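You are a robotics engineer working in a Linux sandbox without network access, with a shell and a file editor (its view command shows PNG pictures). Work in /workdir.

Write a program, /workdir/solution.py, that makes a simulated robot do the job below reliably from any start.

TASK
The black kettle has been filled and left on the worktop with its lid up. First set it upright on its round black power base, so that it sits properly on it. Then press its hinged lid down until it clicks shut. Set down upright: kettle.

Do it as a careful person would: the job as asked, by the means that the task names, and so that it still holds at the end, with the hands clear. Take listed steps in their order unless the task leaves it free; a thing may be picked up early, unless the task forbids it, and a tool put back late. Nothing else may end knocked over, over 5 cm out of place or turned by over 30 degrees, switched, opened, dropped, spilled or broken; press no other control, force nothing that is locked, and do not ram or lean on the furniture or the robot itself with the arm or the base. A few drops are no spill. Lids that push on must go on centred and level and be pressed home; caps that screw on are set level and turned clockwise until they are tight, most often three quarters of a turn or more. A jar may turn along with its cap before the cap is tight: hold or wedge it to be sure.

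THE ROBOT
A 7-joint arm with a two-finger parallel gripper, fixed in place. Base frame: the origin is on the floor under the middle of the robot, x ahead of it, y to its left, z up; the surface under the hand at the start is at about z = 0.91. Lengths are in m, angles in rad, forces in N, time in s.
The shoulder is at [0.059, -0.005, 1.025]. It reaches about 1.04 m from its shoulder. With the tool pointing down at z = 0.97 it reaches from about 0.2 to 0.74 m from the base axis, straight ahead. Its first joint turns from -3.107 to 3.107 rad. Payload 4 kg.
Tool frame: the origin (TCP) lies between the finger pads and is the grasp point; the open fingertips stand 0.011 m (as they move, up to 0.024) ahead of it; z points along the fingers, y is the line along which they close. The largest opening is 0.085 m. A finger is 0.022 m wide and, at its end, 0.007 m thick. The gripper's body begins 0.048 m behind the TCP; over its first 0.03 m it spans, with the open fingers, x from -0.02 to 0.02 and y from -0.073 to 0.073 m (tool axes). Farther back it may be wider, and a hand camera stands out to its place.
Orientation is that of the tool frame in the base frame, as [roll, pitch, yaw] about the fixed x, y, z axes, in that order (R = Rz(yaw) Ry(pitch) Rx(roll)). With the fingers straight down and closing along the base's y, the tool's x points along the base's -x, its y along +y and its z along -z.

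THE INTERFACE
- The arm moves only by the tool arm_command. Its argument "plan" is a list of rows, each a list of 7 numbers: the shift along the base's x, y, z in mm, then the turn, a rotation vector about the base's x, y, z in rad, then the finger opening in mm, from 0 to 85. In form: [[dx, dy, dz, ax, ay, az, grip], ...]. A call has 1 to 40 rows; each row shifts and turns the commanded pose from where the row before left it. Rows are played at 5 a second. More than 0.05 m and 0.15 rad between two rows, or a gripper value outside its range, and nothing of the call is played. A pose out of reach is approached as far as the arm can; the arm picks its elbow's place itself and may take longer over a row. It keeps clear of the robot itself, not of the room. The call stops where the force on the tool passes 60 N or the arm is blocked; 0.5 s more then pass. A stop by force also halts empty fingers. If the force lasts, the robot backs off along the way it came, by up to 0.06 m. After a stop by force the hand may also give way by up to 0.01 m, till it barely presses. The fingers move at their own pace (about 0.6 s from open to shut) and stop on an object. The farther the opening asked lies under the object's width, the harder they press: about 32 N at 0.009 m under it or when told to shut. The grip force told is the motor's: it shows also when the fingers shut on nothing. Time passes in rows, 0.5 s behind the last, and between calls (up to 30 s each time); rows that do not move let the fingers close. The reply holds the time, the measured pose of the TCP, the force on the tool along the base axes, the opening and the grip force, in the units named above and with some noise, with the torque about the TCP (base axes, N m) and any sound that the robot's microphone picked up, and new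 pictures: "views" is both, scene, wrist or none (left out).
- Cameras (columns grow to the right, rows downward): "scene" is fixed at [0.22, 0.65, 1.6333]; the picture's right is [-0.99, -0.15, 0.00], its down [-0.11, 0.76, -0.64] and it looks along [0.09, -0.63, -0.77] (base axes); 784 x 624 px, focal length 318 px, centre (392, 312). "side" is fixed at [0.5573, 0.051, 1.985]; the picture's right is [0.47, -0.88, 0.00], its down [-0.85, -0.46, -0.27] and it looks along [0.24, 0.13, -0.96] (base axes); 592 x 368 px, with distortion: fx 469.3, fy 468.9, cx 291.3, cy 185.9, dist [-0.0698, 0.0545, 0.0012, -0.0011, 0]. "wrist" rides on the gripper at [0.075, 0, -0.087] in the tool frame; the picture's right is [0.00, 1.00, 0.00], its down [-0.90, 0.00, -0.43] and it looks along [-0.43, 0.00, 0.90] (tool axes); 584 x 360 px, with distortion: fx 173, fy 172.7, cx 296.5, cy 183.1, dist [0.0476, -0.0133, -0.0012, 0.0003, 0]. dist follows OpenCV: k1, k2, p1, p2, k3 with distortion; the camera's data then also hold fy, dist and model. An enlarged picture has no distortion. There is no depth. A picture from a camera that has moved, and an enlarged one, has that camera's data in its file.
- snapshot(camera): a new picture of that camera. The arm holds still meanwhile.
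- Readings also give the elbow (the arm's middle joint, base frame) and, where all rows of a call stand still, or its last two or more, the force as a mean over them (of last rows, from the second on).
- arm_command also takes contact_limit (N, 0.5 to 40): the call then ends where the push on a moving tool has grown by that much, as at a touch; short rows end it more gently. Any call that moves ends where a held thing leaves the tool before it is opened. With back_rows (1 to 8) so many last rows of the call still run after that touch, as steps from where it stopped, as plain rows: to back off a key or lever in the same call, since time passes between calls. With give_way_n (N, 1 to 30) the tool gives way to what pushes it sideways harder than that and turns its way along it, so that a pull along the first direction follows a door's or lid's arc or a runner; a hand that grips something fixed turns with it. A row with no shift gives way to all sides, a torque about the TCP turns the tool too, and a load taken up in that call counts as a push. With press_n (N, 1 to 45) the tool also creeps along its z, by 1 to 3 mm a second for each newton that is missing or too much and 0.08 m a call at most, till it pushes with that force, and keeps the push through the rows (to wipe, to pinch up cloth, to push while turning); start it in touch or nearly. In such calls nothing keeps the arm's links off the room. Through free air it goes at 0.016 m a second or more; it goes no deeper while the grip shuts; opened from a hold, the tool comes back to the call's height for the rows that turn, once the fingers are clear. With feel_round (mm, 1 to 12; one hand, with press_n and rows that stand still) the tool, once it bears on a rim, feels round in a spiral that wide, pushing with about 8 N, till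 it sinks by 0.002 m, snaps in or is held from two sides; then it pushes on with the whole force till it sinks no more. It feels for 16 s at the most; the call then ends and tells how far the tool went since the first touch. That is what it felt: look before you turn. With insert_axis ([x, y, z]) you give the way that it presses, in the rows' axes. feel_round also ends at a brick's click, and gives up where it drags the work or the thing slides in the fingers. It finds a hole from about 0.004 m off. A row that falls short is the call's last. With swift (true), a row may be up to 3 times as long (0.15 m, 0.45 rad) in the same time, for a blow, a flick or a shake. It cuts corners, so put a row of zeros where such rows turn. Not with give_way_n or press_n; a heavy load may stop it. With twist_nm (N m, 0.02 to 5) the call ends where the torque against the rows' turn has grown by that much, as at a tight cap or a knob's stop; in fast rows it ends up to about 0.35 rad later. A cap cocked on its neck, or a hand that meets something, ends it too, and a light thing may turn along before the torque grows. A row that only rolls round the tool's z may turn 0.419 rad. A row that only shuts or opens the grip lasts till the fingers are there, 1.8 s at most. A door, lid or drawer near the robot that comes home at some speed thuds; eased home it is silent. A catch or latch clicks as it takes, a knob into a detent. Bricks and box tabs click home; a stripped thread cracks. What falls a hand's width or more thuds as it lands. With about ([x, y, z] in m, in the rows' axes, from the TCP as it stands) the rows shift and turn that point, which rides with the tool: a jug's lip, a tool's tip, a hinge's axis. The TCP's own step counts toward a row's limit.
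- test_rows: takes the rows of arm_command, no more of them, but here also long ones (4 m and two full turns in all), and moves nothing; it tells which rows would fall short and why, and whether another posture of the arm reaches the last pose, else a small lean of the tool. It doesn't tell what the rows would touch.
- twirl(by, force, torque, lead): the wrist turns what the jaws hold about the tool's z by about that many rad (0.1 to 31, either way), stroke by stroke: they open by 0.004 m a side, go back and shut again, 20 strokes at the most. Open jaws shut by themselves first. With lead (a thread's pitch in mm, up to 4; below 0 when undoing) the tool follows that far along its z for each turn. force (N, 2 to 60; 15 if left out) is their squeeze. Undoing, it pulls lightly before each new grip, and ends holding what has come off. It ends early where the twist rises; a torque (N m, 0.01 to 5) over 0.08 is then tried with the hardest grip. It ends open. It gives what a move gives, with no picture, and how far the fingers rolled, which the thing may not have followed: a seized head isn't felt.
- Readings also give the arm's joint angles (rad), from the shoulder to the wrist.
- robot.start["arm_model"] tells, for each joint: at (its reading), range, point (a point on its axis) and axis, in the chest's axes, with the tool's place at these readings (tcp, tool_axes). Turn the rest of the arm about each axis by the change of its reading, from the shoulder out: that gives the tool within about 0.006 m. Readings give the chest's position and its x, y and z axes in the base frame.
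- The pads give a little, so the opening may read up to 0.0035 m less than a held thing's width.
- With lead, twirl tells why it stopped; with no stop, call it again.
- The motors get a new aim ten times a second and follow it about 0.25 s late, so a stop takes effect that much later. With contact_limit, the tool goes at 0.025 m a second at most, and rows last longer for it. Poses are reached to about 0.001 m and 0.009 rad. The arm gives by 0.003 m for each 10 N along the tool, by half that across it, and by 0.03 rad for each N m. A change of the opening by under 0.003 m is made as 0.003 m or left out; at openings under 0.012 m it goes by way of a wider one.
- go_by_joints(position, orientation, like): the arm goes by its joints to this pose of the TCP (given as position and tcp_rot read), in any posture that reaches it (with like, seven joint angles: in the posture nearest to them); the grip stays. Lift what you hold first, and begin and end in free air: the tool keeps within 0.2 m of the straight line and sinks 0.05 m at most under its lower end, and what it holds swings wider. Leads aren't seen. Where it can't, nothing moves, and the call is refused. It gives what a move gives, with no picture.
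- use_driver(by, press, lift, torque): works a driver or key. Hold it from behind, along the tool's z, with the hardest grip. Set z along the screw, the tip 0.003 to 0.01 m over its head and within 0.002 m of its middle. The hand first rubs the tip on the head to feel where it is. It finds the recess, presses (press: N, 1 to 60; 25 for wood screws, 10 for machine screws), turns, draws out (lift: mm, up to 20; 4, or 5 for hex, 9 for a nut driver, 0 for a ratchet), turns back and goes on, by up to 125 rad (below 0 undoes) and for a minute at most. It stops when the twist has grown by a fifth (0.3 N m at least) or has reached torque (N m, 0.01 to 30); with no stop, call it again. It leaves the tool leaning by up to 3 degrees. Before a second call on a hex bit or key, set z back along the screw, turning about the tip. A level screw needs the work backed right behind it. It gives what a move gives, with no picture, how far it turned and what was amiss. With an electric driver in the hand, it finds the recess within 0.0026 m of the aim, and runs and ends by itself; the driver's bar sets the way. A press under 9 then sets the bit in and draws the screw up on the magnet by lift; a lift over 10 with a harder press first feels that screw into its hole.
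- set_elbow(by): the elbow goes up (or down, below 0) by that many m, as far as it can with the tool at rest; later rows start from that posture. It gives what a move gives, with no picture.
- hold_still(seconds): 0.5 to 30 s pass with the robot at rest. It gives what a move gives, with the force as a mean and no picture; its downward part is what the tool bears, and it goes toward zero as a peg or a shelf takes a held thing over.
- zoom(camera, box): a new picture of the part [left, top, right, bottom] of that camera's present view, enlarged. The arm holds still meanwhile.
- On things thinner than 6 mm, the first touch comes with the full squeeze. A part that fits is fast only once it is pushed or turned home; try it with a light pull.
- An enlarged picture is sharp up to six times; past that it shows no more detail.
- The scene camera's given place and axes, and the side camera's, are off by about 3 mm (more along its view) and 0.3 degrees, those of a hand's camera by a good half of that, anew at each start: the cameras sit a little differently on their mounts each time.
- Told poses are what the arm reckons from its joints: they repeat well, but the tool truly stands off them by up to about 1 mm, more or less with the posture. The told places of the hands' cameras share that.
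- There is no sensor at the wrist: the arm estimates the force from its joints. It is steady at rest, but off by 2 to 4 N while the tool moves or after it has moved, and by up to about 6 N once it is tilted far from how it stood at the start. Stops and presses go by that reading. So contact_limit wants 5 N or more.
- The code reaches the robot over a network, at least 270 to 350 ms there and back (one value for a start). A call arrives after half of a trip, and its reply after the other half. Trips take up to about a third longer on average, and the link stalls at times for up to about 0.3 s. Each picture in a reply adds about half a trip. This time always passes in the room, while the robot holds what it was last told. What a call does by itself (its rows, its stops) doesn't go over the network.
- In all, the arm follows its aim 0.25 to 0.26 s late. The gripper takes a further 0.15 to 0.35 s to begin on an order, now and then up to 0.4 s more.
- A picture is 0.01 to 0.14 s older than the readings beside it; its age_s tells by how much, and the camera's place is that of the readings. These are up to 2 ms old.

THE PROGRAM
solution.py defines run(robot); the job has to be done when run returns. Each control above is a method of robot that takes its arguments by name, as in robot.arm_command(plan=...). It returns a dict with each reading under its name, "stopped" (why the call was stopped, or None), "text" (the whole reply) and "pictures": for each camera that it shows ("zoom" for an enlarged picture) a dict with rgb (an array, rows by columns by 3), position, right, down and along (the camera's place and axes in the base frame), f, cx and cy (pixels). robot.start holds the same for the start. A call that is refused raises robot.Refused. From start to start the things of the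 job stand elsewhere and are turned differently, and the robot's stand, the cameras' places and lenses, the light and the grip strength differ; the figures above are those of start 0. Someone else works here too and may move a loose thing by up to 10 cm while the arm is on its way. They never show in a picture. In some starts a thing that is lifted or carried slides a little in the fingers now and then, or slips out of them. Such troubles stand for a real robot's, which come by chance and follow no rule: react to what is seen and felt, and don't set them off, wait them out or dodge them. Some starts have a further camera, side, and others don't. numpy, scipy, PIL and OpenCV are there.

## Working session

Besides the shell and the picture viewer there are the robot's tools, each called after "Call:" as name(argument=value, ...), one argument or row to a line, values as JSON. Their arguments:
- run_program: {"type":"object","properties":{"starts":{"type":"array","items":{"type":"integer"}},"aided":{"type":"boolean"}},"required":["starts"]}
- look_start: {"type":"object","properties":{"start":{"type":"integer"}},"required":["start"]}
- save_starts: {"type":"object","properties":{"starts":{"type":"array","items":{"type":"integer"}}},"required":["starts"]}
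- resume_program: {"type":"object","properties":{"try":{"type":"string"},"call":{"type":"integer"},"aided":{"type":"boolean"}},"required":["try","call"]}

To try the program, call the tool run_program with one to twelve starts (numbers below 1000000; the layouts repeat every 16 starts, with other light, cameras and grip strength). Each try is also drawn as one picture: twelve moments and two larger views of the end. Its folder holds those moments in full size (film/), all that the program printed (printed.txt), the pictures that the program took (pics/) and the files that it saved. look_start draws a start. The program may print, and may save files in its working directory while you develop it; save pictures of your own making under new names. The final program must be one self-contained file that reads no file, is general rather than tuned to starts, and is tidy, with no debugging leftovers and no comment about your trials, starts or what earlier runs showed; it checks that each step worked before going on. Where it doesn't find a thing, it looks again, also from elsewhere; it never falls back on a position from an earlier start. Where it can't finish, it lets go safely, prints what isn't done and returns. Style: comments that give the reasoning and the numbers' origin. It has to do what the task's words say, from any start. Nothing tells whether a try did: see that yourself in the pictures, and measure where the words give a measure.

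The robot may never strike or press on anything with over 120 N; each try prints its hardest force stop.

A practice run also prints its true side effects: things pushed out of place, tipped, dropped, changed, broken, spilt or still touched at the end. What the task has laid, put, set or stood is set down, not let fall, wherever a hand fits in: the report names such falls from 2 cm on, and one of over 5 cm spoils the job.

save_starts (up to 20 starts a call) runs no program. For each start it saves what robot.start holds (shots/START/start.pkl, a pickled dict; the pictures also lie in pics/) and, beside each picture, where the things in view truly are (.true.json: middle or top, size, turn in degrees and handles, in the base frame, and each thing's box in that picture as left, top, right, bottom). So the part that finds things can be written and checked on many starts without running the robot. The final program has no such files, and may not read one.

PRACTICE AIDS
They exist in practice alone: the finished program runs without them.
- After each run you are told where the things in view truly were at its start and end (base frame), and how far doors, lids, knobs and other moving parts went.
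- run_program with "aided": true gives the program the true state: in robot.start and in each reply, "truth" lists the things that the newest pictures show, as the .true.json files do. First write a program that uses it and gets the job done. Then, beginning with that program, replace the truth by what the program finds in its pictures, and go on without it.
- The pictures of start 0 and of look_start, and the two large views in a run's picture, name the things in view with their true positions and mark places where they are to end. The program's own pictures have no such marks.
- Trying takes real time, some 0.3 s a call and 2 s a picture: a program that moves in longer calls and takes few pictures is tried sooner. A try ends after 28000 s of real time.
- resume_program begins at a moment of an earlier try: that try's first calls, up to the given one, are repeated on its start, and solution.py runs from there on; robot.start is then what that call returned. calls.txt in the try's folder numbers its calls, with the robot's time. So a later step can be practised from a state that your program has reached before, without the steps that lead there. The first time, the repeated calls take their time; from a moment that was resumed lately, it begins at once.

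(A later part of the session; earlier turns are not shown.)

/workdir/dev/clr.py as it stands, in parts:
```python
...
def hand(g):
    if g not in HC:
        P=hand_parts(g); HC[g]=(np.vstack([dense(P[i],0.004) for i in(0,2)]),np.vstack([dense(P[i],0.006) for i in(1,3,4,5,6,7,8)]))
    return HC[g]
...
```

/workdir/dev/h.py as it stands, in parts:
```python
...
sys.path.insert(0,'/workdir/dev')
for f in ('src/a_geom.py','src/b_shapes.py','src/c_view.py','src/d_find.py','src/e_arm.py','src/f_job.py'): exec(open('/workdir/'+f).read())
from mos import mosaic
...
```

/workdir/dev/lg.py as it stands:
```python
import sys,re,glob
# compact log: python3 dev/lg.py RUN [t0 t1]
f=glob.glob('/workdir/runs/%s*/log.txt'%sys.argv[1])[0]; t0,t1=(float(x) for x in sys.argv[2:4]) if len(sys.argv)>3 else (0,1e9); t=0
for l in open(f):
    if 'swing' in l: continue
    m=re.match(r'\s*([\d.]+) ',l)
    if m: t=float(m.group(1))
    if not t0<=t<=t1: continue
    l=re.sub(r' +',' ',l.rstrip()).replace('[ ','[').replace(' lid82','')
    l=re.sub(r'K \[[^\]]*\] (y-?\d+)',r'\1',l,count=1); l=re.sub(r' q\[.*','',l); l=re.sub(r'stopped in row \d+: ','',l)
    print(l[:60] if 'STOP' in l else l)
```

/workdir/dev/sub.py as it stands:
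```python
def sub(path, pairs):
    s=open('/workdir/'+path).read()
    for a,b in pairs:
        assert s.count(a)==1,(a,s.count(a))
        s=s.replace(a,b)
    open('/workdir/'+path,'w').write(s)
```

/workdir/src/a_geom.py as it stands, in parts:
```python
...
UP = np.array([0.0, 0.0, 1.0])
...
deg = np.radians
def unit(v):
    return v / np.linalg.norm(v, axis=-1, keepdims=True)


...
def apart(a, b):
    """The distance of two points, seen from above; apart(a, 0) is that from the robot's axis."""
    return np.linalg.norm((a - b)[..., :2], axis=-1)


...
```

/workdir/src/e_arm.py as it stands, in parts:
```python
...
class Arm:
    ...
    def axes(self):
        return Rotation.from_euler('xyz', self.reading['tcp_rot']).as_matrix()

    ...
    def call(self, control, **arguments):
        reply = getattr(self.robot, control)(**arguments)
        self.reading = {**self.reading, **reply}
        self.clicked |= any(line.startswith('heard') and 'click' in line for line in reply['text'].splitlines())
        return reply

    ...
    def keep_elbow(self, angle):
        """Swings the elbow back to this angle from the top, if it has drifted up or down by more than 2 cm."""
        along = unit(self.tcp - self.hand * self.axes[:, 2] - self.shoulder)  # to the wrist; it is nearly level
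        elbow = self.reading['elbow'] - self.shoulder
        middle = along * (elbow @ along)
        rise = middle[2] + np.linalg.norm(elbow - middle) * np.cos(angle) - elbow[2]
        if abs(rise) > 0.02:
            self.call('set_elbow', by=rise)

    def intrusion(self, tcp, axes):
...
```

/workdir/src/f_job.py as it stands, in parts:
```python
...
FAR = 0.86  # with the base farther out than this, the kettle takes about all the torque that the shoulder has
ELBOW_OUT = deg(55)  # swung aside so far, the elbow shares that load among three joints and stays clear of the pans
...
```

```bash
cd /workdir; sed -n 290,550p src/f_job.py; cat dev/final.sh dev/build.sh
```

```text
        arm, kettle = self.arm, self.kettle
        grasp, way = self.plan_swivel()
        self.log('swivel', np.degrees(wrap(way[-1].yaw - kettle.yaw)))
        planned = kettle.foot
        if not self.approach(grasp, 42):  # 10 mm to spare on either side of the 22 mm bar
            return
        arm.set_grip(15)
        if abs(arm.gap - 2 * BAR) < 0.005:
            poses = [place.pose(grasp) for place in way]
            arm.move(*[(tcp + kettle.foot - planned, axes) for tcp, axes in poses], speed=0.1)
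            kettle.foot, kettle.axes = way[-1].foot, way[-1].axes  # where the next look begins
        self.log('swivelled')
        arm.set_grip(42)
        self.withdraw()

    # Setting the kettle on its base

    def plan_route(self):
        """The stops on the way: a gate clear of the base, a point 6 cm short of its middle, and its middle.

        A cord across the seat runs from front to back, so the foot then comes in low from one side and pushes it
        off. It hooks towards the back first, to clear the cord's far part. On the last stretch it turns by 25
        degrees, which rolls slack towards the cord's fixed end; a taut cord would drag the light base round."""
        base, arm, outward = self.base, self.arm, bearing(self.base.foot)
        height, twist = (self.sweep_height, deg(25)) if self.sweeping else (CARRY, 0.0)
        plans = []
        for yaw in outward + deg(np.arange(80, 151, 5)):  # the handle on the left, so the hand points outward
            goal = upright(base.foot, yaw, height)
            if not (self.liftable(goal) and arm.reaches(goal.pose(behind_lid(LID_UP, 0.045)), goal.pose(PRESS))):
                continue
            for entry, bend in product(deg(np.arange(90, 221, 10)), deg([0, -25, 25, -50, 50])):
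                side = np.sign(wrap(entry + bend))
                if twist and max(side * angle % (2 * np.pi) for angle in (entry, entry + bend)) > deg(152):
                    continue  # from the front, the foot would meet the cord end on
                via = upright(base.foot + 0.06 * level(outward + entry + bend), yaw + side * twist, height)
                gate = upright(via.foot + 0.15 * level(outward + entry), via.yaw, CARRY)
                if not arm.reaches(via.pose(LIFT), gate.pose(LIFT)):
                    continue
                # Other things being equal: a straight way in, with the handle in the middle of its range.
                cost = 1e-3 * (yaw + side * twist / 2 - outward - deg(115)) ** 2 + 1e-4 * bend ** 2
                stops = [gate, via, goal]
                cost += self.crowding(stops)
                if twist:
                    hook = outward + side * deg(57 if apart(base.foot, 0) < FAR else 90)  # not outward if far
                    stops.insert(2, upright(base.foot + 0.024 * level(hook), via.yaw, height))
                plans.append((cost, stops))
        if not plans:
            raise Unfinished('the base stands out of reach')
        return min(plans, key=lambda plan: plan[0])[1]

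    def crowding(self, stops):
        """The cost of a route for passing within 4 cm of other things, and for not keeping to one side of a cord."""
        way = [place for start, end in zip([self.kettle, *stops], stops) for place in leg(start, end, 0.04)]
        extent = np.vstack([ring(FOOT, 0, 16), 0.125 * level(deg(-60)),  # the foot and the switch,
                            [(0.137, 0, 0), (0.16, -0.02, 0), (0.18, 0.06, 0), (0.16, 0.12, 0)]])  # handle and hand
        room = self.worktop.clearance(np.array([place.foot + extent @ place.axes.T for place in way]))
        cost = 0.1 * (np.clip(0.04 - room, 0, 0.08) ** 2).sum()
        if self.sweeping:
            aside = np.array([place.foot - self.cord.point for place in way[-6:-2]]) @ self.cord.across
            cost += 2 * min((np.maximum(0.055 - sign * aside, 0) ** 2).mean() for sign in (-1, 1))
        return cost

    @property
    def holding(self):
        """Whether the bar is wedged: otherwise the jaws reach the opening asked, and press on nothing."""
        return self.hold is not None and self.arm.reading['grip_force'] > 6 and self.arm.gap > LIFT_GAP / 1000

    def follow(self):
        """Moves the kettle's known place along with the hand."""
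        self.kettle.axes = self.arm.axes @ self.hold[1].T
        self.kettle.foot = self.arm.tcp - self.kettle.axes @ self.hold[0]

    def check_hold(self):
        """Sees how the kettle hangs in the fingers now and where the base is. False if it is unsafe to go on.

        A push of 3 N at its foot makes it lean by several degrees. The scene camera misses a lean along its line of
        sight; the wrist camera, close to the top of the handle, doesn't."""
        kettle, base, arm = self.kettle, self.base, self.arm
        self.follow()
        if not self.holding:
            self.log('lost')
            return False
        wrist = arm.view('wrist')
        scene = arm.view('scene', (kettle.foot + base.foot) / 2 + 0.12 * UP, 0.2 + apart(kettle.foot, base.foot) / 3)
        # The bar stays between the pads. Two guesses: the kettle hangs as it did, or has slid down and swung.
        pinch = arm.tcp + arm.axes @ LIFT[1].T @ (GRIP_POINT - LIFT[0])
        pivot = np.array([GRIP_POINT[0], 0, self.hold[0][2]])
        swings = [turn(angle * UP) @ kettle.axes for angle in deg([0, *range(-30, 31, 2)])]
        as_before, *swung = (Thing(kettle.parts, pinch - axes @ pivot, axes) for axes in swings)
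        slipped = best_match(wrist + scene, swung, box([0], [0], np.arange(-0.03, 0.007, 0.003)), 0.003)
        as_before.pivot = slipped.pivot = pivot
        seen = best_fit([as_before, slipped], HELD, wrist + scene, reaches=NARROW[1:])
        if seen.support > FOUND:
            kettle.foot, kettle.axes = seen.foot - self.misjudged * UP, seen.axes
            self.hold = (arm.tcp - kettle.foot) @ kettle.axes, kettle.axes.T @ arm.axes
            self.check_base(scene)
        self.log('hold', seen=seen)
        # After 3 cm of sliding the pads near the bend of the handle; swung far, the body nears the hand.
        firm = self.hold[0][2] - LIFT[0][2] < 0.03 and np.linalg.norm(turn_between(LIFT[1], self.hold[1])) < deg(35)
        return seen.support > CHANCE and firm and not self.base_gone

    def check_base(self, views):
        """Follows the base while the kettle nears it, and notes whether it has gone."""
        kettle, base = self.kettle, self.base
        seen = best_fit([base.copy()], NUDGED, views, [kettle])
        should_show, covered = seen.seen > self.proof, apart(kettle.foot, base.foot) < FOOT
        if covered and should_show and seen.support < FOUND:  # a taut cord can jerk it farther than the fit reaches
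            guesses = [Thing(base.parts, base.foot + shift, base.axes) for shift in ring(0.018, 0, 6)]
            jerked = best_fit(guesses, NUDGED, views, [kettle])
            if apart(jerked.foot, kettle.foot) > apart(base.foot, kettle.foot) + 0.005:  # but only away from the foot
                seen = jerked
        if seen.support > FOUND:
            base.foot = seen.foot
        self.log('~base', seen.support, seen.seen)
        missing = should_show and seen.support < CHANCE and not covered  # half under the kettle, it may lie in shade
        self.base_gone = missing or apart(base.foot, self.base_place) > 0.035  # it may be pushed by 5 cm at most

    def carry(self, goal, hop):
        """Carries the kettle to the goal, upright, with a check after each hop of so many 2 cm steps."""
        arm, kettle, height = self.arm, self.kettle, goal.foot[2] - TOP
        way = leg(kettle, goal)
        for part in np.array_split(way, -(-len(way) // hop)):
            # A slide is made good on the move; a large one, or one that would take the foot against the rim, first.
            grazing = (abs(apart(kettle.foot, self.base.foot) - OVERLAP) < 0.03
                       and kettle.foot[2] - FOOT * kettle.tilt < TOP + RIM)
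            if grazing or goal.foot[2] - kettle.foot[2] > 0.008 or kettle.tilt > deg(4):
                arm.move(upright(kettle.foot, kettle.yaw, height).pose(self.hold), speed=0.03, rest=3)
                if not self.check_hold():
                    return False
            places = upright(kettle.foot, kettle.yaw, height), *part
            if apart(self.base.foot, 0) > FAR:
                arm.keep_elbow(ELBOW_OUT)
            moved = arm.move(*[place.pose(self.hold) for place in places], speed=0.04, rest=3)  # slowly, for the water
            if not (self.check_hold() and moved):
                return False
        return True

    def with_base(self, stop):
        """A stop of the route, shifted as far as the base has been since the route was planned."""
        return upright(stop.foot + self.base.foot - self.base_place, stop.yaw, stop.foot[2] - TOP)

    def bring_over_seat(self, stops):
        """Carries the kettle by way of the stops to just above the middle of the seat."""
        kettle, base = self.kettle, self.base
        hop, near = (1, 0.006) if self.sweeping else (2, 0.003)  # a cord pushes back, and can drag the base
        if not all(self.carry(self.with_base(stop), hop) for stop in stops):
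            return False
        for _ in range(2):
            centred = apart(kettle.foot, base.foot) <= near and kettle.tilt <= deg(1)
            if not (centred or self.carry(upright(base.foot, kettle.yaw, SWEEP), 2)):
                return False
        return True

    def place(self):
        """Lifts the kettle and sets it on the base or, if anything is amiss, down where it stands safely."""
        arm, kettle, base = self.arm, self.kettle, self.base
        if self.base_gone and apart(base.foot, self.base_place) > 0.02:
            self.sweep_height += 0.004  # the foot may have pushed it there
        elif self.base_gone:
            self.proof += 20  # it was there all the time, and the same shadow would hide it again
        gate, *inward = self.plan_route()
        self.log('route', *[np.r_[(k.foot - base.foot)[:2] * 1000, np.degrees(k.yaw)].astype(int) for k in (gate, *inward[:-1])], self.sweeping, self.cord_caught)
        self.base_place, self.base_gone = base.foot, False
        # A near miss is made good on the spot, twice at most, which keeps a cord pushed aside. If it is over 4 cm off,
        # or leans although it is centred, the kettle is taken off first, to get a view of the seat.
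        misplaced = apart(kettle.foot, base.foot) < OVERLAP
        near_miss = 0.005 < apart(kettle.foot, base.foot) < 0.04 and self.corrections < 2
        self.corrections = self.corrections + 1 if near_miss else 0
        if not self.approach(LIFT_ENTRY, ENTRY_GAP, ELBOW_OUT if apart(base.foot, 0) > FAR else 0.0):
            return
        start = upright(kettle.foot, kettle.yaw, SWEEP if near_miss else CARRY)
        arm.move(kettle.pose(LIFT), grip=LOOSE_GAP, rest=3, speed=0.1)
        arm.set_grip(LIFT_GAP)
        self.hold, self.misjudged, standing = LIFT, 0.0, kettle.foot
        if not misplaced and self.check_hold():  # it still stands on the worktop, so its true height is known
            self.misjudged = np.clip(kettle.foot[2] - standing[2], -0.005, 0.005)  # more is no error of a mount
        arm.shift(start.foot - standing, speed=0.02, rest=3)
        if near_miss:
            arrived = self.check_hold() and self.bring_over_seat([])
        else:
            arrived = self.check_hold() and self.carry(gate, 3) and not misplaced and self.bring_over_seat(inward)
            self.placings += arrived
        if self.holding and not arrived:
            # Half over the base it would tip off the rim. If the base has gone, only the place it came from is sure.
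            away = apart(kettle.foot, base.foot)
            stops = [self.with_base(gate)] if away < OVERLAP and (away > 0.05 or self.base_gone) else []
            for stop in stops + ([start] if self.base_gone and not misplaced else []):
                arm.move(*[place.pose(self.hold) for place in leg(kettle, stop)], speed=0.04)
                self.follow()
        self.put_down()

    def put_down(self):
        """Lowers the kettle until most of its weight is off the hand, frees the bar and leaves."""
        arm = self.arm
        if self.holding:
            arm.shift(-0.06 * UP, speed=0.01, contact_limit=9)
        self.follow()
        self.log('down')
        self.hold = None
        arm.set_grip(min(85, max(LOOSE_GAP, 1000 * arm.gap + 4)))  # changes under 3 mm may be left out
        unrolled = arm.tcp, arm.axes @ LIFT[1].T @ LIFT_ENTRY[1]
        if not arm.move(unrolled, speed=0.1, grip=ENTRY_GAP):  # it stops once if it feels the bar leave the pads
            arm.move(unrolled, speed=0.1)
        self.withdraw()

    # Shutting the lid

    def shut_lid(self):
        """Tips the lid over if it is up, and presses its knob straight down until it clicks."""
        arm, kettle = self.arm, self.kettle
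        if self.presses == 3:
            raise Unfinished('the lid does not click shut')
        start = behind_lid(LID_UP, 0.045) if self.lid else (PRESS[0] + 0.05 * UP, PRESS[1])
        if not self.get_ready(start, 0):
            return
        self.presses += 1
        knob, axes = kettle.pose(PRESS)
        arm.move(kettle.pose(start), speed=0.1)
        if self.lid:  # the fingers follow its arc; below about 70 degrees it sinks by its own weight, onto its catch
            arc = [kettle.pose(behind_lid(angle, 0.022)) for angle in deg([82, 70, 60, 50, 40, 30])]
            arm.move(*arc, speed=0.03, contact_limit=10)
        self.log('pushed')
        arm.move((knob + 0.015 * UP, axes), speed=0.05, rest=3)
        arm.shift(-0.03 * UP, speed=0.01, contact_limit=6)
        for push in (10, 15, 21, 28, 36, 45):  # a catch takes up to 40 N
            if arm.clicked or arm.tcp[2] < knob[2] - 0.03:  # lower than that, the fingers have missed the lid
                break
            arm.move(rest=10, press_n=push, insert_axis=[0, 0, -1])
            self.log('press', push, (arm.tcp[2] - knob[2]) * 1000, arm.reading['force'], arm.clicked)
        for _ in range(6):  # the arm's aim lies up to 5 cm under the knob by now, so go by the measured height
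            if arm.tcp[2] < knob[2] + 0.02:
                arm.shift(0.02 * UP, speed=0.05)
        arm.move(backed((arm.tcp, arm.axes), 0.2))

    def let_go(self):
        """Sets down what is held and takes the hand away, as far as that is possible."""
        with suppress(Unfinished, self.arm.robot.Refused):
            if self.hold is not None:
                self.put_down()
            elif self.arm.tcp[2] < HIGH - 0.02:
                self.withdraw()


def run(robot):
    job = Job(robot)
    try:
        job.work()
    except (Unfinished, robot.Refused) as why:
        job.let_go()
        undone = 'pressing the lid shut' if job.on_base else 'setting the kettle on its base and pressing its lid shut'
        print(f'Not done: {undone} ({why}).')
        return
    if job.kettle.tilt < deg(2.8) and not job.cord_caught:
        print('Done: the kettle sits on its base, and its lid has clicked shut.')
    else:
        cause = '' if job.cord is None else '; the cord could not be cleared off the seat'
        print('Not quite done: the kettle is in the middle of its base and its lid has clicked shut, but it leans by '
              f'{np.degrees(job.kettle.tilt):.0f} degrees{cause}.')
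cd /workdir; cat src/[a-f]_*.py | grep -v '^ *self\.log(' > solution.py; python3 -c "import solution"; awk 'length>120{print "long: "FNR}' solution.py; python3 -m pyflakes solution.py 2>&1 | head; wc -l solution.py
cd /workdir; cat src/[a-f]_*.py dev/hook.py $1 > solution.py; python3 -c "import solution"
```

```bash
cd /workdir; python3 - <<'EOF'
exec(open('dev/sub.py').read())
sub('src/e_arm.py',[('''        """Swings the elbow back to this angle from the top, if it has drifted up or down by more than 2 cm."""
        along = unit(self.tcp - self.hand * self.axes[:, 2] - self.shoulder)  # to the wrist; it is nearly level
        elbow = self.reading['elbow'] - self.shoulder
        middle = along * (elbow @ along)
        rise = middle[2] + np.linalg.norm(elbow - middle) * np.cos(angle) - elbow[2]
        if abs(rise) > 0.02:
            self.call('set_elbow', by=rise)
''','''        """Swings the elbow back to this angle right of the top, if it has drifted up or down by more than 2 cm.
        Within 28 degrees of the top it is left alone: there a small step down is a wide swing, which jolts the hand."""
        along = unit(self.tcp - self.hand * self.axes[:, 2] - self.shoulder)  # to the wrist; it is nearly level
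        elbow = self.reading['elbow'] - self.shoulder
        spoke = elbow - along * (elbow @ along)
        rise = np.linalg.norm(spoke) * np.cos(angle) - spoke[2]
        if unit(spoke) @ unit(np.cross(along, UP)) > np.sin(deg(28)) and abs(rise) > 0.02:
            self.call('set_elbow', by=rise)
''')])
sub('src/f_job.py',[('''            if apart(self.base.foot, 0) > FAR:
                arm.keep_elbow(ELBOW_OUT)
''','''            if self.sweeping and apart(self.base.foot, 0) > FAR:  # so low a foot has no room to sag
                arm.keep_elbow(ELBOW_OUT)
''')])
EOF
sh dev/build.sh; awk 'length>120{print "long: "FILENAME FNR}' src/*.py; cat dev/elb.py; cat dev/basemove.py
```

```text
long: src/f_job.py451
import pickle,glob,sys,numpy as np
S=np.array([0.059,-0.005,1.025])
def swivel(d,sh):
    w=d['p']-0.33*d['R'][:,2]
    return w
if __name__=='__main__':
  for pat in sys.argv[1:]:
    for f in sorted(glob.glob(f'/workdir/runs/{pat}*/data.pkl')):
        D=pickle.load(open(f,'rb')); out=[]
        for d in D:
            if d['cam']!='scene' : continue
            w=d['p']-HAND*d['R'][:,2] if (HAND:=0.313) else 0
            a=(w-S)/np.linalg.norm(w-S); e=np.array(d['elbow'])-S; e-=a*(e@a); up=np.array([0,0,1.])-a*a[2]; up/=np.linalg.norm(up)
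            ang=np.degrees(np.arctan2(np.cross(up,e)@a,up@e))
            if d.get('tag')=='hold': out.append('%.0f:%.0f°/%.0f'%(d['time'],ang,1000*d['elbow'][2]))
        print(f.split('/')[-2],' '.join(out))
import pickle,glob,sys,numpy as np
for pat in sys.argv[1:]:
  for f in sorted(glob.glob(f'/workdir/runs/{pat}*/data.pkl')):
    D=[d for d in pickle.load(open(f,'rb')) if 'kettle base' in d['truth']]
    if not D: continue
    P=lambda b: np.array(b.get('top') or b['centre']); b0=P(D[0]['truth']['kettle base']); y0=D[0]['truth']['kettle base']['yaw']
    out=[]; last=None
    for d in D:
        b=d['truth']['kettle base']; v=(int(1000*np.linalg.norm((P(b)-b0)[:2])),int(b['yaw']-y0))
        if v!=last: out.append('%.0f:%d/%d'%(d['time'],*v)); last=v
    print(f.split('/')[-2],' '.join(out))
```

Call:
run_program(
  starts=[317,125,311,308],
  aided=true,
)

```text
start 317: the program ran to its end; ended at 492 s after 249 calls; force stops 0; side effects: none; picture: runs/067_start317/film.png
truly, at the start (base frame, m): kettle middle [0.68, 0.1, 1.008], turned 157.0 degrees; kettle base top [0.887, -0.221, 0.927], turned 52.0 degrees; kettle lid middle [0.659, 0.108, 1.166], turned to 81.9 degrees (shut 0.0, open 82.0); hob power key middle [0.367, -0.063, 0.916], slid to -0.0 (shut 0.0, open 0.002); hob minus key middle [0.339, -0.091, 0.916], slid to -0.0 (shut 0.0, open 0.002); hob plus key middle [0.31, -0.12, 0.916], slid to -0.0 (shut 0.0, open 0.002); hob one zone key middle [0.268, -0.162, 0.916], slid to -0.0 (shut 0.0, open 0.002); pan lid middle [0.438, -0.269, 1.021], turned -135.0 degrees; hob two zone key middle [0.24, -0.19, 0.916], slid to -0.0 (shut 0.0, open 0.002); hob three zone key middle [0.211, -0.218, 0.916], slid to -0.0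 (shut 0.0, open 0.002); saucepan middle [0.422, -0.322, 0.967], turned -107.0 degrees; hob four zone key middle [0.183, -0.247, 0.916], slid to -0.0 (shut 0.0, open 0.002); kettle switch middle [0.695, 0.198, 0.932], turned to -0.0 degrees (shut 0.0, open 14.0); pan lid middle [0.643, -0.325, 1.031], turned -135.0 degrees
truly, at the end (base frame, m): kettle middle [0.876, -0.204, 1.024], turned 123.0 degrees; kettle base top [0.894, -0.236, 0.927], turned 69.0 degrees; kettle lid middle [0.89, -0.228, 1.125], turned to -0.0 degrees (shut 0.0, open 82.0); pan lid middle [0.643, -0.325, 1.031], turned -135.0 degrees; pan lid middle [0.438, -0.269, 1.021], turned -135.0 degrees
truly, parts that move: kettle lid turns from 0 (shut) to 82 (open) degrees: 81.9 at the start, -0 to 82 on the way, -0 at the end; hob power key slides from 0 (shut) to 2 (open) mm: -0 at the start, -0 to -0 on the way, -0 at the end; hob minus key slides from 0 (shut) to 2 (open) mm: -0 at the start, -0 to -0 on the way, -0 at the end; hob plus key slides from 0 (shut) to 2 (open) mm: -0 at the start, -0 to -0 on the way, -0 at the end; hob one zone key slides from 0 (shut) to 2 (open) mm: -0 at the start, -0 to -0 on the way, -0 at the end; hob two zone key slides from 0 (shut) to 2 (open) mm: -0 at the start, -0 to -0 on the way, -0 at the end; hob three zone key slides from 0 (shut) to 2 (open) mm: -0 at the start, -0 to -0 on the way, -0 at the end; hob four zone key slides from 0 (shut) to 2 (open) mm: -0 at the start, -0 to -0 on the way, -0 at the end
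Done: the kettle sits on its base, and its lid has clicked shut.

start 125: the program ran to its end; ended at 306 s after 185 calls; force stops 0; side effects: none; picture: runs/067_start125/film.png
truly, at the start (base frame, m): kettle middle [0.68, 0.1, 1.008], turned 157.0 degrees; kettle base top [0.887, -0.221, 0.927], turned 52.0 degrees; kettle lid middle [0.659, 0.108, 1.166], turned to 81.9 degrees (shut 0.0, open 82.0); hob power key middle [0.367, -0.063, 0.916], slid to -0.0 (shut 0.0, open 0.002); hob minus key middle [0.339, -0.091, 0.916], slid to -0.0 (shut 0.0, open 0.002); hob plus key middle [0.31, -0.12, 0.916], slid to -0.0 (shut 0.0, open 0.002); hob one zone key middle [0.268, -0.162, 0.916], slid to -0.0 (shut 0.0, open 0.002); pan lid middle [0.438, -0.269, 1.021], turned -135.0 degrees; hob two zone key middle [0.24, -0.19, 0.916], slid to -0.0 (shut 0.0, open 0.002); hob three zone key middle [0.211, -0.218, 0.916], slid to -0.0 (shut 0.0, open 0.002); saucepan middle [0.422, -0.322, 0.967], turned -107.0 degrees; dryer dial middle [0.371, -0.043, 0.762], turned to 0.0 degrees (shut 0.0, open 300.0); hob four zone key middle [0.183, -0.247, 0.916], slid to -0.0 (shut 0.0, open 0.002); kettle switch middle [0.695, 0.198, 0.932], turned to -0.0 degrees (shut 0.0, open 14.0); pan lid middle [0.643, -0.325, 1.031], turned -135.0 degrees
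truly, at the end (base frame, m): kettle middle [0.893, -0.208, 1.024], turned 93.0 degrees; kettle base top [0.896, -0.244, 0.927], turned 76.0 degrees; kettle lid middle [0.893, -0.236, 1.125], turned to -0.0 degrees (shut 0.0, open 82.0); pan lid middle [0.643, -0.325, 1.031], turned -135.0 degrees; pan lid middle [0.438, -0.269, 1.021], turned -135.0 degrees
truly, parts that move: kettle lid turns from 0 (shut) to 82 (open) degrees: 81.9 at the start, -0 to 81.9 on the way, -0 at the end; hob power key slides from 0 (shut) to 2 (open) mm: -0 at the start, -0 to -0 on the way, -0 at the end; hob minus key slides from 0 (shut) to 2 (open) mm: -0 at the start, -0 to -0 on the way, -0 at the end; hob plus key slides from 0 (shut) to 2 (open) mm: -0 at the start, -0 to -0 on the way, -0 at the end; hob one zone key slides from 0 (shut) to 2 (open) mm: -0 at the start, -0 to -0 on the way, -0 at the end; hob two zone key slides from 0 (shut) to 2 (open) mm: -0 at the start, -0 to -0 on the way, -0 at the end; hob three zone key slides from 0 (shut) to 2 (open) mm: -0 at the start, -0 to -0 on the way, -0 at the end; dryer dial turns from 0 (shut) to 300 (open) degrees: 0 at the start, 0 to 0 on the way, 0 at the end
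Done: the kettle sits on its base, and its lid has clicked shut.

start 311: the program ran to its end; ended at 248 s after 116 calls; force stops 0; side effects: none; picture: runs/067_start311/film.png
truly, at the start (base frame, m): kettle middle [0.634, 0.078, 1.008], turned -169.0 degrees; kettle base top [0.893, -0.135, 0.927], turned 144.0 degrees; kettle lid middle [0.613, 0.074, 1.166], turned to 81.9 degrees (shut 0.0, open 82.0); hob power key middle [0.332, -0.028, 0.916], slid to -0.0 (shut 0.0, open 0.002); hob minus key middle [0.303, -0.056, 0.916], slid to -0.0 (shut 0.0, open 0.002); hob plus key middle [0.275, -0.084, 0.916], slid to -0.0 (shut 0.0, open 0.002); pan lid middle [0.403, -0.233, 1.021], turned -135.0 degrees; hob one zone key middle [0.233, -0.127, 0.916], slid to -0.0 (shut 0.0, open 0.002); hob two zone key middle [0.204, -0.155, 0.916], slid to -0.0 (shut 0.0, open 0.002); saucepan middle [0.387, -0.287, 0.967], turned -107.0 degrees; kettle switch middle [0.593, 0.169, 0.932], turned to -0.0 degrees (shut 0.0, open 14.0); hob three zone key middle [0.176, -0.183, 0.916], slid to -0.0 (shut 0.0, open 0.002); dryer dial middle [0.336, -0.008, 0.762], turned to 0.0 degrees (shut 0.0, open 300.0); hob four zone key middle [0.148, -0.211, 0.916], slid to -0.0 (shut 0.0, open 0.002); pan lid middle [0.608, -0.29, 1.031], turned -135.0 degrees; stew pan middle [0.608, -0.29, 0.964], turned -135.0 degrees
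truly, at the end (base frame, m): kettle middle [0.887, -0.107, 1.024], turned 104.0 degrees; kettle base top [0.893, -0.135, 0.927], turned 144.0 degrees; kettle lid middle [0.893, -0.134, 1.125], turned to -0.0 degrees (shut 0.0, open 82.0); toaster browning dial middle [0.892, 0.119, 0.948], turned to 100.0 degrees (shut 0.0, open 250.0)
truly, parts that move: kettle lid turns from 0 (shut) to 82 (open) degrees: 81.9 at the start, -0 to 81.9 on the way, -0 at the end; hob power key slides from 0 (shut) to 2 (open) mm: -0 at the start, -0 to -0 on the way, -0 at the end; hob minus key slides from 0 (shut) to 2 (open) mm: -0 at the start, -0 to -0 on the way, -0 at the end; hob plus key slides from 0 (shut) to 2 (open) mm: -0 at the start, -0 to -0 on the way, -0 at the end; hob one zone key slides from 0 (shut) to 2 (open) mm: -0 at the start, -0 to -0 on the way, -0 at the end; hob two zone key slides from 0 (shut) to 2 (open) mm: -0 at the start, -0 to -0 on the way, -0 at the end; kettle switch turns from 0 (shut) to 14 (open) degrees: -0 at the start, -0 to -0 on the way, 0 at the end; hob three zone key slides from 0 (shut) to 2 (open) mm: -0 at the start, -0 to -0 on the way, -0 at the end
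Done: the kettle sits on its base, and its lid has clicked shut.

start 308: the program ran to its end; ended at 191 s after 95 calls; force stops 0; side effects: none; picture: runs/067_start308/film.png
truly, at the start (base frame, m): kettle middle [0.661, 0.187, 1.008], turned 178.0 degrees; kettle base top [0.882, -0.136, 0.927], turned -22.0 degrees; kettle lid middle [0.639, 0.188, 1.166], turned to 81.9 degrees (shut 0.0, open 82.0); hob power key middle [0.367, -0.063, 0.916], slid to -0.0 (shut 0.0, open 0.002); hob minus key middle [0.339, -0.091, 0.916], slid to -0.0 (shut 0.0, open 0.002); kettle switch middle [0.641, 0.285, 0.932], turned to -0.0 degrees (shut 0.0, open 14.0); hob plus key middle [0.31, -0.12, 0.916], slid to -0.0 (shut 0.0, open 0.002); pan lid middle [0.438, -0.269, 1.021], turned -135.0 degrees; hob one zone key middle [0.268, -0.162, 0.916], slid to -0.0 (shut 0.0, open 0.002); saucepan middle [0.422, -0.322, 0.967], turned -107.0 degrees; hob two zone key middle [0.24, -0.19, 0.916], slid to -0.0 (shut 0.0, open 0.002); pan lid middle [0.643, -0.325, 1.031], turned -135.0 degrees
truly, at the end (base frame, m): kettle middle [0.863, -0.11, 1.024], turned 120.0 degrees; kettle base top [0.882, -0.136, 0.927], turned -22.0 degrees; kettle lid middle [0.876, -0.135, 1.125], turned to -0.0 degrees (shut 0.0, open 82.0)
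truly, parts that move: kettle lid turns from 0 (shut) to 82 (open) degrees: 81.9 at the start, -0 to 81.9 on the way, -0 at the end; hob power key slides from 0 (shut) to 2 (open) mm: -0 at the start, -0 to -0 on the way, -0 at the end; hob minus key slides from 0 (shut) to 2 (open) mm: -0 at the start, -0 to -0 on the way, -0 at the end; kettle switch turns from 0 (shut) to 14 (open) degrees: -0 at the start, -0 to -0 on the way, 0 at the end; hob plus key slides from 0 (shut) to 2 (open) mm: -0 at the start, -0 to -0 on the way, -0 at the end; hob one zone key slides from 0 (shut) to 2 (open) mm: -0 at the start, -0 to -0 on the way, -0 at the end; hob two zone key slides from 0 (shut) to 2 (open) mm: -0 at the start, -0 to -0 on the way, -0 at the end; toaster browning dial turns from 0 (shut) to 250 (open) degrees: 100 at the start, 100 to 100 on the way, 100 at the end
Done: the kettle sits on its base, and its lid has clicked shut.
```

```bash
cd /workdir; cp final_v3.py solution.py; mkdir -p src_v11; cp src/*.py src_v11/; python3 dev/basemove.py 067; python3 dev/elb.py 067_start317 067_start125; python3 dev/lg.py 067_start317 | cut -c1-200 | grep -v '~base' | head -90
```

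```text
067_start125 13:0/0 184:2/2 188:11/10 193:14/12 199:21/17 205:25/23 236:25/24 295:24/24
067_start308 13:0/0
067_start311 13:0/0
067_start317 13:0/0 158:1/1 161:3/3 184:4/3 238:4/4 265:9/8 381:9/9 384:10/9 388:13/13 391:15/14 394:16/17 394:17/17 415:16/17
067_start317 55:61°/1245 60:60°/1267 66:54°/1293 71:46°/1323 75:39°/1341 82:58°/1274 88:59°/1267 93:56°/1273 96:60°/1257 101:57°/1262 105:60°/1249 110:63°/1235 115:65°/1225 121:67°/1213 127:72°/1190 133:72°/1187 139:64°/1214 145:52°/1257 149:37°/1301 155:47°/1277 158:48°/1279 161:49°/1279 232:6°/1317 235:4°/1317 238:3°/1325 242:2°/1327 381:5°/1315 384:3°/1315 388:3°/1320 391:4°/1320 394:3°/1320
067_start125 57:61°/1244 62:61°/1266 69:53°/1298 74:46°/1325 78:38°/1352 88:56°/1287 91:65°/1251 96:70°/1231 100:67°/1243 104:67°/1242 108:69°/1234 112:67°/1245 116:68°/1238 120:65°/1253 124:70°/1233 129:67°/1242 133:66°/1245 137:68°/1236 141:66°/1243 145:67°/1241 149:64°/1250 154:66°/1243 159:65°/1246 164:63°/1251 169:67°/1233 175:60°/1256 180:56°/1267 184:56°/1259 188:65°/1223 193:66°/1218 199:63°/1221 205:64°/1219 208:64°/1216
 13.3 survey y159 ln[-0. 0.] s0.34 B s0.34 k-b[-180 309 0] | eK[1 -1 0] ey1.9 eB[3 0] T k-b[-178 309 0] ln[0. 0.2] by52 | F[0 2 0] g85.2/0
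 17.8 find 0.48 0.26 0.43
 17.8 kettle y158 ln[0. -0.] s0.48 B s0.34 k-b[-181 308 0] | eK[-1 -2 0] ey0.8 eB[3 0] T k-b[-178 309 0] ln[0. 0.2] by52 | F[0 0 0] g85.2/0
 22.6 base y158 ln[0. -0.] s0.48 B s0.68 k-b[-178 307 0] | eK[-1 -2 0] ey0.8 eB[-1 1] T k-b[-178 309 0] ln[0. 0.2] by52 | F[0 3 0] g85.2/0
 22.6 route [-92.0, 188.0, 126.0] [-26.0, 53.0, 126.0] [5.0, 23.0, 126.0] 1.0 0.0
 44.8 ready y158 ln[0. -0.] s0.52 B s0.68 k-b[-178 308 0] | eK[-1 0 0] ey0.7 eB[-1 1] T k-b[-178 309 0] ln[0. 0.2] by52 | F[1 2 0] g47.2/0
 54.9 hold y158 ln[0.4 1.2] s0.57 B s0.47 k-b[-179 309 0] | eK[1 5 -2] ey1.6 eB[1 3] T k-b[-178 306 2] ln[1.1 -0.1] by52 n101 | F[0 3 -1] g44.5/20
 60.1 hold y159 ln[1.4 1.1] s0.53 B s0.46 k-b[-176 310 40] | eK[3 5 0] ey1.9 eB[2 4] T k-b[-177 309 41] ln[1.4 -0.1] by52 n101 | F[1 0 -12] g44.5/20
 elbow 0.032 [-1. 1. -1.4 1.7 0. 0.6 1.8] [-1. 1. -1.4 1.7 0. 0.6 1.8] dz 0.001 tcp [-0.1 0.1 -0.1] 63.0
 66.4 hold y148 ln[0.4 0.8] s0.44 B s0.50 k-b[-144 266 38] | eK[4 4 -1] ey2.0 eB[2 3] T k-b[-145 265 39] ln[0.5 -0.5] by52 n101 | F[1 0 -14] g44.5/21
 70.9 hold y134 ln[-0.8 0.5] s0.43 B s0.50 k-b[-116 219 38] | eK[2 3 -1] ey1.2 eB[2 3] T k-b[-115 219 39] ln[0.1 -0.9] by52 n101 | F[0 0 -14] g44.5/20
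 75.0 hold y127 ln[-0.1 0.5] s0.47 B s0.51 k-b[-93 188 37] | eK[5 6 -2] ey1.9 eB[2 4] T k-b[-95 186 39] ln[1. -1.7] by52 n101 | F[0 1 -15] g44.5/21
 elbow -0.039 [-0.8 0.7 -1. 1.7 -0.1 0.2 1.4] [-0.9 0.9 -1.3 1.7 1. 0.3 0.5] dz -0.05 tcp [0.1 0. -0.5] 79.3
 81.8 hold y128 ln[-0.1 0.3] s0.43 B s0.50 k-b[-83 173 28] | eK[4 4 -1] ey1.6 eB[2 4] T k-b[-85 172 28] ln[0.7 -1.7] by52 n101 | F[1 0 -14] g44.5/21
 elbow 0.021 [-0.9 1. -1.3 1.6 1. 0.3 0.6] [-0.9 0.9 -1.3 1.6 0.9 0.3 0.6] dz 0.004 tcp [0. 0.5 -0.1] 84.6
 87.6 hold y128 ln[0. 0.2] s0.44 B s0.49 k-b[-74 154 27] | eK[5 5 -1] ey1.4 eB[2 4] T k-b[-76 154 28] ln[0.8 -1.9] by52 n101 | F[3 1 -15] g44.5/21
 elbow 0.024 [-0.9 1. -1.3 1.6 0.9 0.4 0.6] [-0.9 0.9 -1.3 1.6 0.8 0.3 0.8] dz 0.012 tcp [0. -0.4 -0.3] 90.5
 92.7 hold y126 ln[0. -0.5] s0.42 B s0.48 k-b[-69 137 28] | eK[2 2 -1] ey0.8 eB[2 4] T k-b[-69 139 28] ln[0.6 -1.6] by52 n88 | F[1 2 -12] g44.5/21
 96.1 hold y127 ln[-0. 0.2] s0.40 B s0.47 k-b[-58 122 27] | eK[2 3 -1] ey1.0 eB[2 3] T k-b[-58 122 29] ln[1. -1.] by52 n83 | F[1 2 -14] g44.5/20
 elbow 0.026 [-0.9 1. -1.3 1.5 0.8 0.4 0.8] [-0.9 1. -1.3 1.5 0.6 0.4 0.9] dz 0.013 tcp [0.1 0.3 -0.2] 99.0
101.3 hold y126 ln[0. -0.1] s0.40 B s0.46 k-b[-52 104 28] | eK[0 2 -1] ey0.4 eB[2 3] T k-b[-49 105 29] ln[1.1 -0.6] by52 n77 | F[0 0 -11] g44.5/20
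104.6 hold y127 ln[0.1 0.6] s0.39 B s0.45 k-b[-41 88 27] | eK[1 2 -1] ey0.3 eB[2 4] T k-b[-40 90 28] ln[1.1 -0.6] by52 n71 | F[2 1 -13] g44.5/21
 elbow 0.025 [-0.9 1. -1.3 1.4 0.6 0.4 1. ] [-0.9 1. -1.3 1.4 0.7 0.4 1. ] dz -0.003 tcp [0. 0.1 -0.4] 107.7
109.9 hold y127 ln[0.4 -0.5] s0.44 B s0.45 k-b[-35 71 28] | eK[-2 0 1] ey-0.0 eB[2 4] T k-b[-31 75 27] ln[0.6 -0.5] by52 n68 | F[0 2 -13] g44.5/21
 elbow 0.034 [-0.9 1.1 -1.3 1.4 0.7 0.5 1. ] [-0.9 1.1 -1.3 1.4 0.7 0.5 1. ] dz -0.001 tcp [0.1 0.2 0.1] 113.0
115.3 hold y126 ln[0.2 -0.6] s0.51 B s0.42 k-b[-26 54 26] | eK[0 0 1] ey0.7 eB[2 4] T k-b[-24 57 25] ln[0.1 -0.1] by52 n63 | F[0 4 -12] g44.5/21
 elbow 0.039 [-0.9 1.1 -1.3 1.3 0.7 0.5 1. ] [-0.9 1.1 -1.3 1.3 0.7 0.5 1. ] dz -0.0 tcp [0.1 0.1 0.2] 118.6
120.6 hold y123 ln[-0.2 -0.8] s0.48 B s0.42 k-b[-22 39 26] | eK[-2 -1 1] ey-0.2 eB[3 4] T k-b[-18 44 25] ln[-0.4 -0.4] by52 n61 | F[0 4 -13] g44.5/21
 elbow 0.044 [-0.9 1.1 -1.4 1.3 0.7 0.6 1.1] [-0.9 1.1 -1.4 1.3 0.7 0.6 1.1] dz 0.0 tcp [0.1 0.1 0. ] 124.0
126.8 hold y127 ln[0.2 -0.1] s0.49 B s0.41 k-b[-3 34 28] | eK[-1 0 1] ey0.4 eB[2 4] T k-b[1 38 27] ln[0.2 0.5] by52 n50 | F[0 1 -11] g44.5/21
 elbow 0.057 [-0.9 1.2 -1.4 1.2 0.7 0.6 1.2] [-0.9 1.2 -1.4 1.2 0.6 0.6 1.2] dz 0.001 tcp [0.2 0.2 0.2] 130.6
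132.7 hold y124 ln[0.1 0.7] s0.53 B s0.42 k-b[5 22 28] | eK[-1 -1 3] ey-0.7 eB[2 4] T k-b[8 27 26] ln[-0.3 0.6] by52 n46 | F[1 3 -14] g44.5/21
 elbow 0.055 [-0.9 1.2 -1.4 1.2 0.6 0.6 1.2] [-0.9 1.2 -1.4 1.2 0.6 0.6 1.2] dz 0.0 tcp [0.1 0. -0.1] 136.5
138.9 hold y121 ln[0.3 0.4] s0.46 B s0.40 k-b[5 18 27] | eK[-3 0 1] ey-0.4 eB[4 5] T k-b[12 23 26] ln[0.6 0.9] by52 n53 | F[2 2 -13] g44.5/21
 elbow 0.034 [-0.9 1.1 -1.3 1.2 0.7 0.5 1. ] [-0.9 1.1 -1.3 1.2 0.7 0.5 1. ] dz 0.0 tcp [0.1 0.1 0. ] 142.2
144.8 hold y116 ln[-0. 1.4] s0.47 B s0.46 k-b[8 15 27] | eK[-2 1 1] ey-0.1 eB[4 4] T k-b[15 18 26] ln[0.3 1.8] by52 n65 | F[0 3 -12] g44.5/21
148.6 hold y109 ln[0.4 1. ] s0.47 B s0.45 k-b[7 8 28] | eK[-6 0 1] ey-1.3 eB[3 4] T k-b[16 12 26] ln[0.7 2.1] by52 n65 | F[1 5 -13] g44.5/21
 elbow -0.04 [-0.7 0.9 -0.8 1.3 0.7 0.3 0.5] [-0.7 1. -1.1 1.3 1.2 0.4 0.2] dz -0.039 tcp [0. -0.3 -0.7] 151.9
154.7 hold y106 ln[0.5 1. ] s0.50 B s0.46 k-b[10 2 27] | eK[-7 -1 1] ey-1.7 eB[4 4] T k-b[20 7 26] ln[1.1 2.8] by52 n65 | F[1 4 -13] g44.5/20
157.9 hold y108 ln[0.2 1.9] s0.48 B s0.46 k-b[9 4 28] | eK[-5 0 1] ey-1.4 eB[3 4] T k-b[17 8 27] ln[0.7 2.8] by53 n66 | F[0 5 -11] g43.9/20
161.3 hold y110 ln[0.6 0.5] s0.49 B s0.45 k-b[5 4 28] | eK[-6 -1 2] ey-1.6 eB[2 3] T k-b[14 7 27] ln[0.9 1.5] by55 n65 | F[2 4 -14] g43.6/22
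 STOP the force on the tool changed by as much as was asked;
165.6 down y110 ln[2. 1.5] s0.49 B s0.45 k-b[7 2 21] | eK[-12 0 -2] ey-3.4 eB[2 4] T k-b[21 5 23] ln[4.2 3.1] by55 | F[2 3 -6] g43.2/18
183.7 find 0.43 0.49 0.34
183.7 kettle y111 ln[1.3 2.2] s0.43 B s0.45 k-b[15 5 18] | eK[-2 2 -3] ey-1.5 eB[2 4] T k-b[20 7 20] ln[2. 3.5] by55 | F[-2 3 0] g46.4/0
192.8 base y112 ln[1.6 2.9] s0.47 B s0.44 k-b[14 6 19] | eK[-3 2 -1] ey-1.3 eB[3 3] T k-b[20 7 20] ln[2. 3.5] by55 | F[-2 3 -2] g46.4/0
192.8 route [-129.0, 160.0, 115.0] [-21.0, 56.0, 115.0] [5.0, 23.0, 115.0] 1.0 0.0
 REFUSED go_by_joints it found no way there; nothing moved [0.89, -0.05, 1.34] [-0.39, 0.63, -0.32, 1.2, 0.91, -0.51, -0.03]
220.3 ready y112 ln[2. 3.3] s0.53 B s0.44 k-b[13 4 19] | eK[-3 0 -1] ey-1.2 eB[3 3] T k-b[20 7 20] ln[2. 3.5] by55 | F[1 2 0] g46.4/0
232.4 hold y113 ln[1. 2.4] s0.38 B s0.40 k-b[14 6 19] | eK[-1 3 -3] ey-0.1 eB[3 4] T k-b[19 8 22] ln[3.1 2.7] by55 n53 | F[1 2 -9] g42.8/18
235.3 hold y113 ln[0.3 0.1] s0.43 B s0.35 k-b[15 6 20] | eK[1 3 -3] ey0.4 eB[4 4] T k-b[18 8 23] ln[1.8 0.6] by55 n56 | F[1 3 -11] g42.8/18
238.4 hold y117 ln[1. 0.8] s0.45 B s0.38 k-b[9 3 21] | eK[-5 -4 0] ey-2.0 eB[4 4] T k-b[18 11 22] ln[0.8 2.3] by56 n55 | F[1 4 -11] g42.8/19
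241.9 hold y121 ln[0.2 1.6] s0.49 B s0.37 k-b[10 5 20] | eK[-3 -3 -2] ey-1.0 eB[5 4] T k-b[18 12 21] ln[0.1 2.8] by56 n55 | F[2 4 -12] g42.8/19
 STOP the held thing left the tool; the commanded pose is no
249.2 down y121 ln[3.2 3.4] s0.49 B s0.37 k-b[16 4 14] | eK[4 7 -10] ey1.9 eB[2 9] T k-b[14 6 24] ln[6. 1.6] by60 | F[2 0 0] g39.6/2
265.4 find 0.28 0.14 0.35
265.4 kettle y113 ln[2.8 0.9] s0.35 B s0.37 k-b[-4 -2 21] | eK[-16 1 -3] ey-5.7 eB[2 9] T k-b[14 6 24] ln[6.3 1.6] by60 | F[0 2 1] g46.4/0
274.5 base y115 ln[2.2 1.2] s0.37 B s0.43 k-b[4 10 18] | eK[-8 5 -6] ey-3.4 eB[2 2] T k-b[14 6 24] ln[6.3 1.6] by60 | F[-1 3 0] g46.4/0
301.1 ready y117 ln[3.3 1.9] s0.37 B s0.43 k-b[6 8 17] | eK[-6 3 -7] ey-1.6 eB[2 2] T k-b[14 6 24] ln[6.3 1.6] by60 | F[1 1 2] g0.0/31
304.1 pushed y117 ln[3.3 1.9] s0.37 B s0.43 k-b[6 8 17] | eK[-6 3 -7] ey-1.6 eB[2 2] T k-b[14 6 24] ln[6.3 1.6] by60 | F[0 2 0] g0.0/31
313.6 press 10.0 -44.94 [0.7, 3.2, 1.0] 0.0
331.1 find 0.45 0.48 0.38
331.1 kettle y115 ln[1.3 2.2] s0.45 B s0.43 k-b[9 9 16] | eK[0 1 -4] ey-1.4 eB[2 2] T k-b[11 10 20] ln[1.6 2.8] by60 | F[0 2 0] g0.0/31
340.0 base y116 ln[1.5 3. ] s0.46 B s0.41 k-b[10 9 17] | eK[1 1 -3] ey-0.7 eB[2 2] T k-b[11 10 20] ln[1.6 2.8] by60 | F[0 3 1] g0.0/31
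340.0 route [-128.0, 161.0, 115.0] [-21.0, 56.0, 115.0] [5.0, 23.0, 115.0] 1.0 0.0
 REFUSED go_by_joints it found no way there; nothing moved [0.89, -0.08, 1.33] [-0.5, 0.66, -0.43, 1.17, 1.03, -0.48, -0.18]
369.0 ready y116 ln[1.9 3. ] s0.53 B s0.41 k-b[7 7 18] | eK[-2 -1 -2] ey-1.2 eB[2 2] T k-b[11 10 20] ln[1.6 2.8] by60 | F[0 1 1] g47.6/0
381.1 hold y117 ln[-0. 1.8] s0.36 B s0.35 k-b[10 14 17] | eK[0 5 -5] ey0.8 eB[-3 -1] T k-b[8 9 22] ln[2.9 1.7] by61 n51 | F[-1 0 -11] g43.2/18
384.1 hold y117 ln[-1.6 0.1] s0.36 B s0.32 k-b[11 16 16] | eK[4 8 -6] ey2.5 eB[-3 0] T k-b[4 8 21] ln[2.2 -0.7] by61 n56 | F[-1 2 -12] g43.2/18
387.7 hold y121 ln[-0.9 -0.8] s0.37 B s0.34 k-b[3 8 16] | eK[-5 4 -3] ey0.0 eB[-3 1] T k-b[5 5 20] ln[3.1 0.6] by65 n51 | F[-1 3 -13] g43.2/19
 STOP the arm was blocked; the commanded pose is now the mea
391.2 hold y121 ln[-1.2 -0. ] s0.39 B s0.32 k-b[1 11 16] | eK[-3 4 -4] ey0.1 eB[-3 1] T k-b[2 7 19] ln[2.5 1. ] by66 n52 | F[2 1 -7] g43.2/18
394.5 hold y122 ln[0.3 0.9] s0.47 B s0.31 k-b[3 8 17] | eK[-4 1 -2] ey-1.2 eB[-4 1] T k-b[3 8 19] ln[2. 2.] by69 n49 | F[3 4 -12] g43.2/18
 STOP the force on the tool changed by as much as was asked;
398.1 down y122 ln[-0. 0.7] s0.47 B s0.31 k-b[3 8 16] | eK[-3 3 -3] ey-0.8 eB[-4 1] T k-b[2 6 19] ln[2.5 0.9] by69 | F[2 1 -5] g42.4/17
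415.0 find 0.43 0.55 0.33
415.0 kettle y122 ln[-0.4 0.1] s0.43 B s0.31 k-b[0 6 15] | eK[-3 0 -1] ey-1.0 eB[-4 0] T k-b[-1 6 16] ln[0. 0.2] by69 | F[1 4 2] g46.8/0
423.8 base y122 ln[-0.5 -0.1] s0.48 B s0.39 k-b[-3 6 13] | eK[-2 0 -3] ey-1.0 eB[1 0] T k-b[-1 6 16] ln[0. 0.2] by69 | F[1 2 0] g46.8/0
445.3 ready y123 ln[-0.1 -0.9] s0.44 B s0.39 k-b[-7 3 14] | eK[-6 -4 -2] ey0.3 eB[1 0] T k-b[-1 6 16] ln[0. 0.2] by69 | F[1 2 0] g0.0/31
453.4 pushed y123 ln[-0.1 -0.9] s0.44 B s0.39 k-b[-7 3 14] | eK[-6 -4 -2] ey0.3 eB[1 0] T k-b[-1 6 16] ln[0. 0.2] by69 lid3 | F[1 3 1] g0.0/31
461.4 press 10.0 -20.12 [2.6, 0.0, 9.5] 0.0
 heard: click 464.2
464.2 press 15.0 -22.32 [4.4, -1.6, 14.7] 1.0
480.7 find 0.33 0.1 0.47
480.7 kettle y121 ln[-0.4 -0.8] s0.47 B s0.39 k-b[-8 5 16] | eK[-6 -1 0] ey-1.7 eB[1 0] T k-b[-1 6 16] ln[0. 0.2] by69 lid-0 | F[0 2 0] g0.0/31
489.6 base y122 ln[-0.4 -0.8] s0.48 B s0.32 k-b[-5 6 14] | eK[-4 0 -2] ey-1.4 eB[0 0] T k-b[-1 6 16] ln[0. 0.2] by69 lid-0 | F[1 1 0] g0.0/31
```

```bash
cd /workdir; sh dev/final.sh; cp solution.py final_v4.py; grep -n "log(" solution.py | head; grep -niE "start [0-9]|layout|trial|earlier run|practice" solution.py
```

```text
python3.13: No module named pyflakes
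1198 solution.py
207:        self.shades = np.log(cv2.GaussianBlur(self.rgb.astype(np.float32), (0, 0), 0.9) + 10)
```

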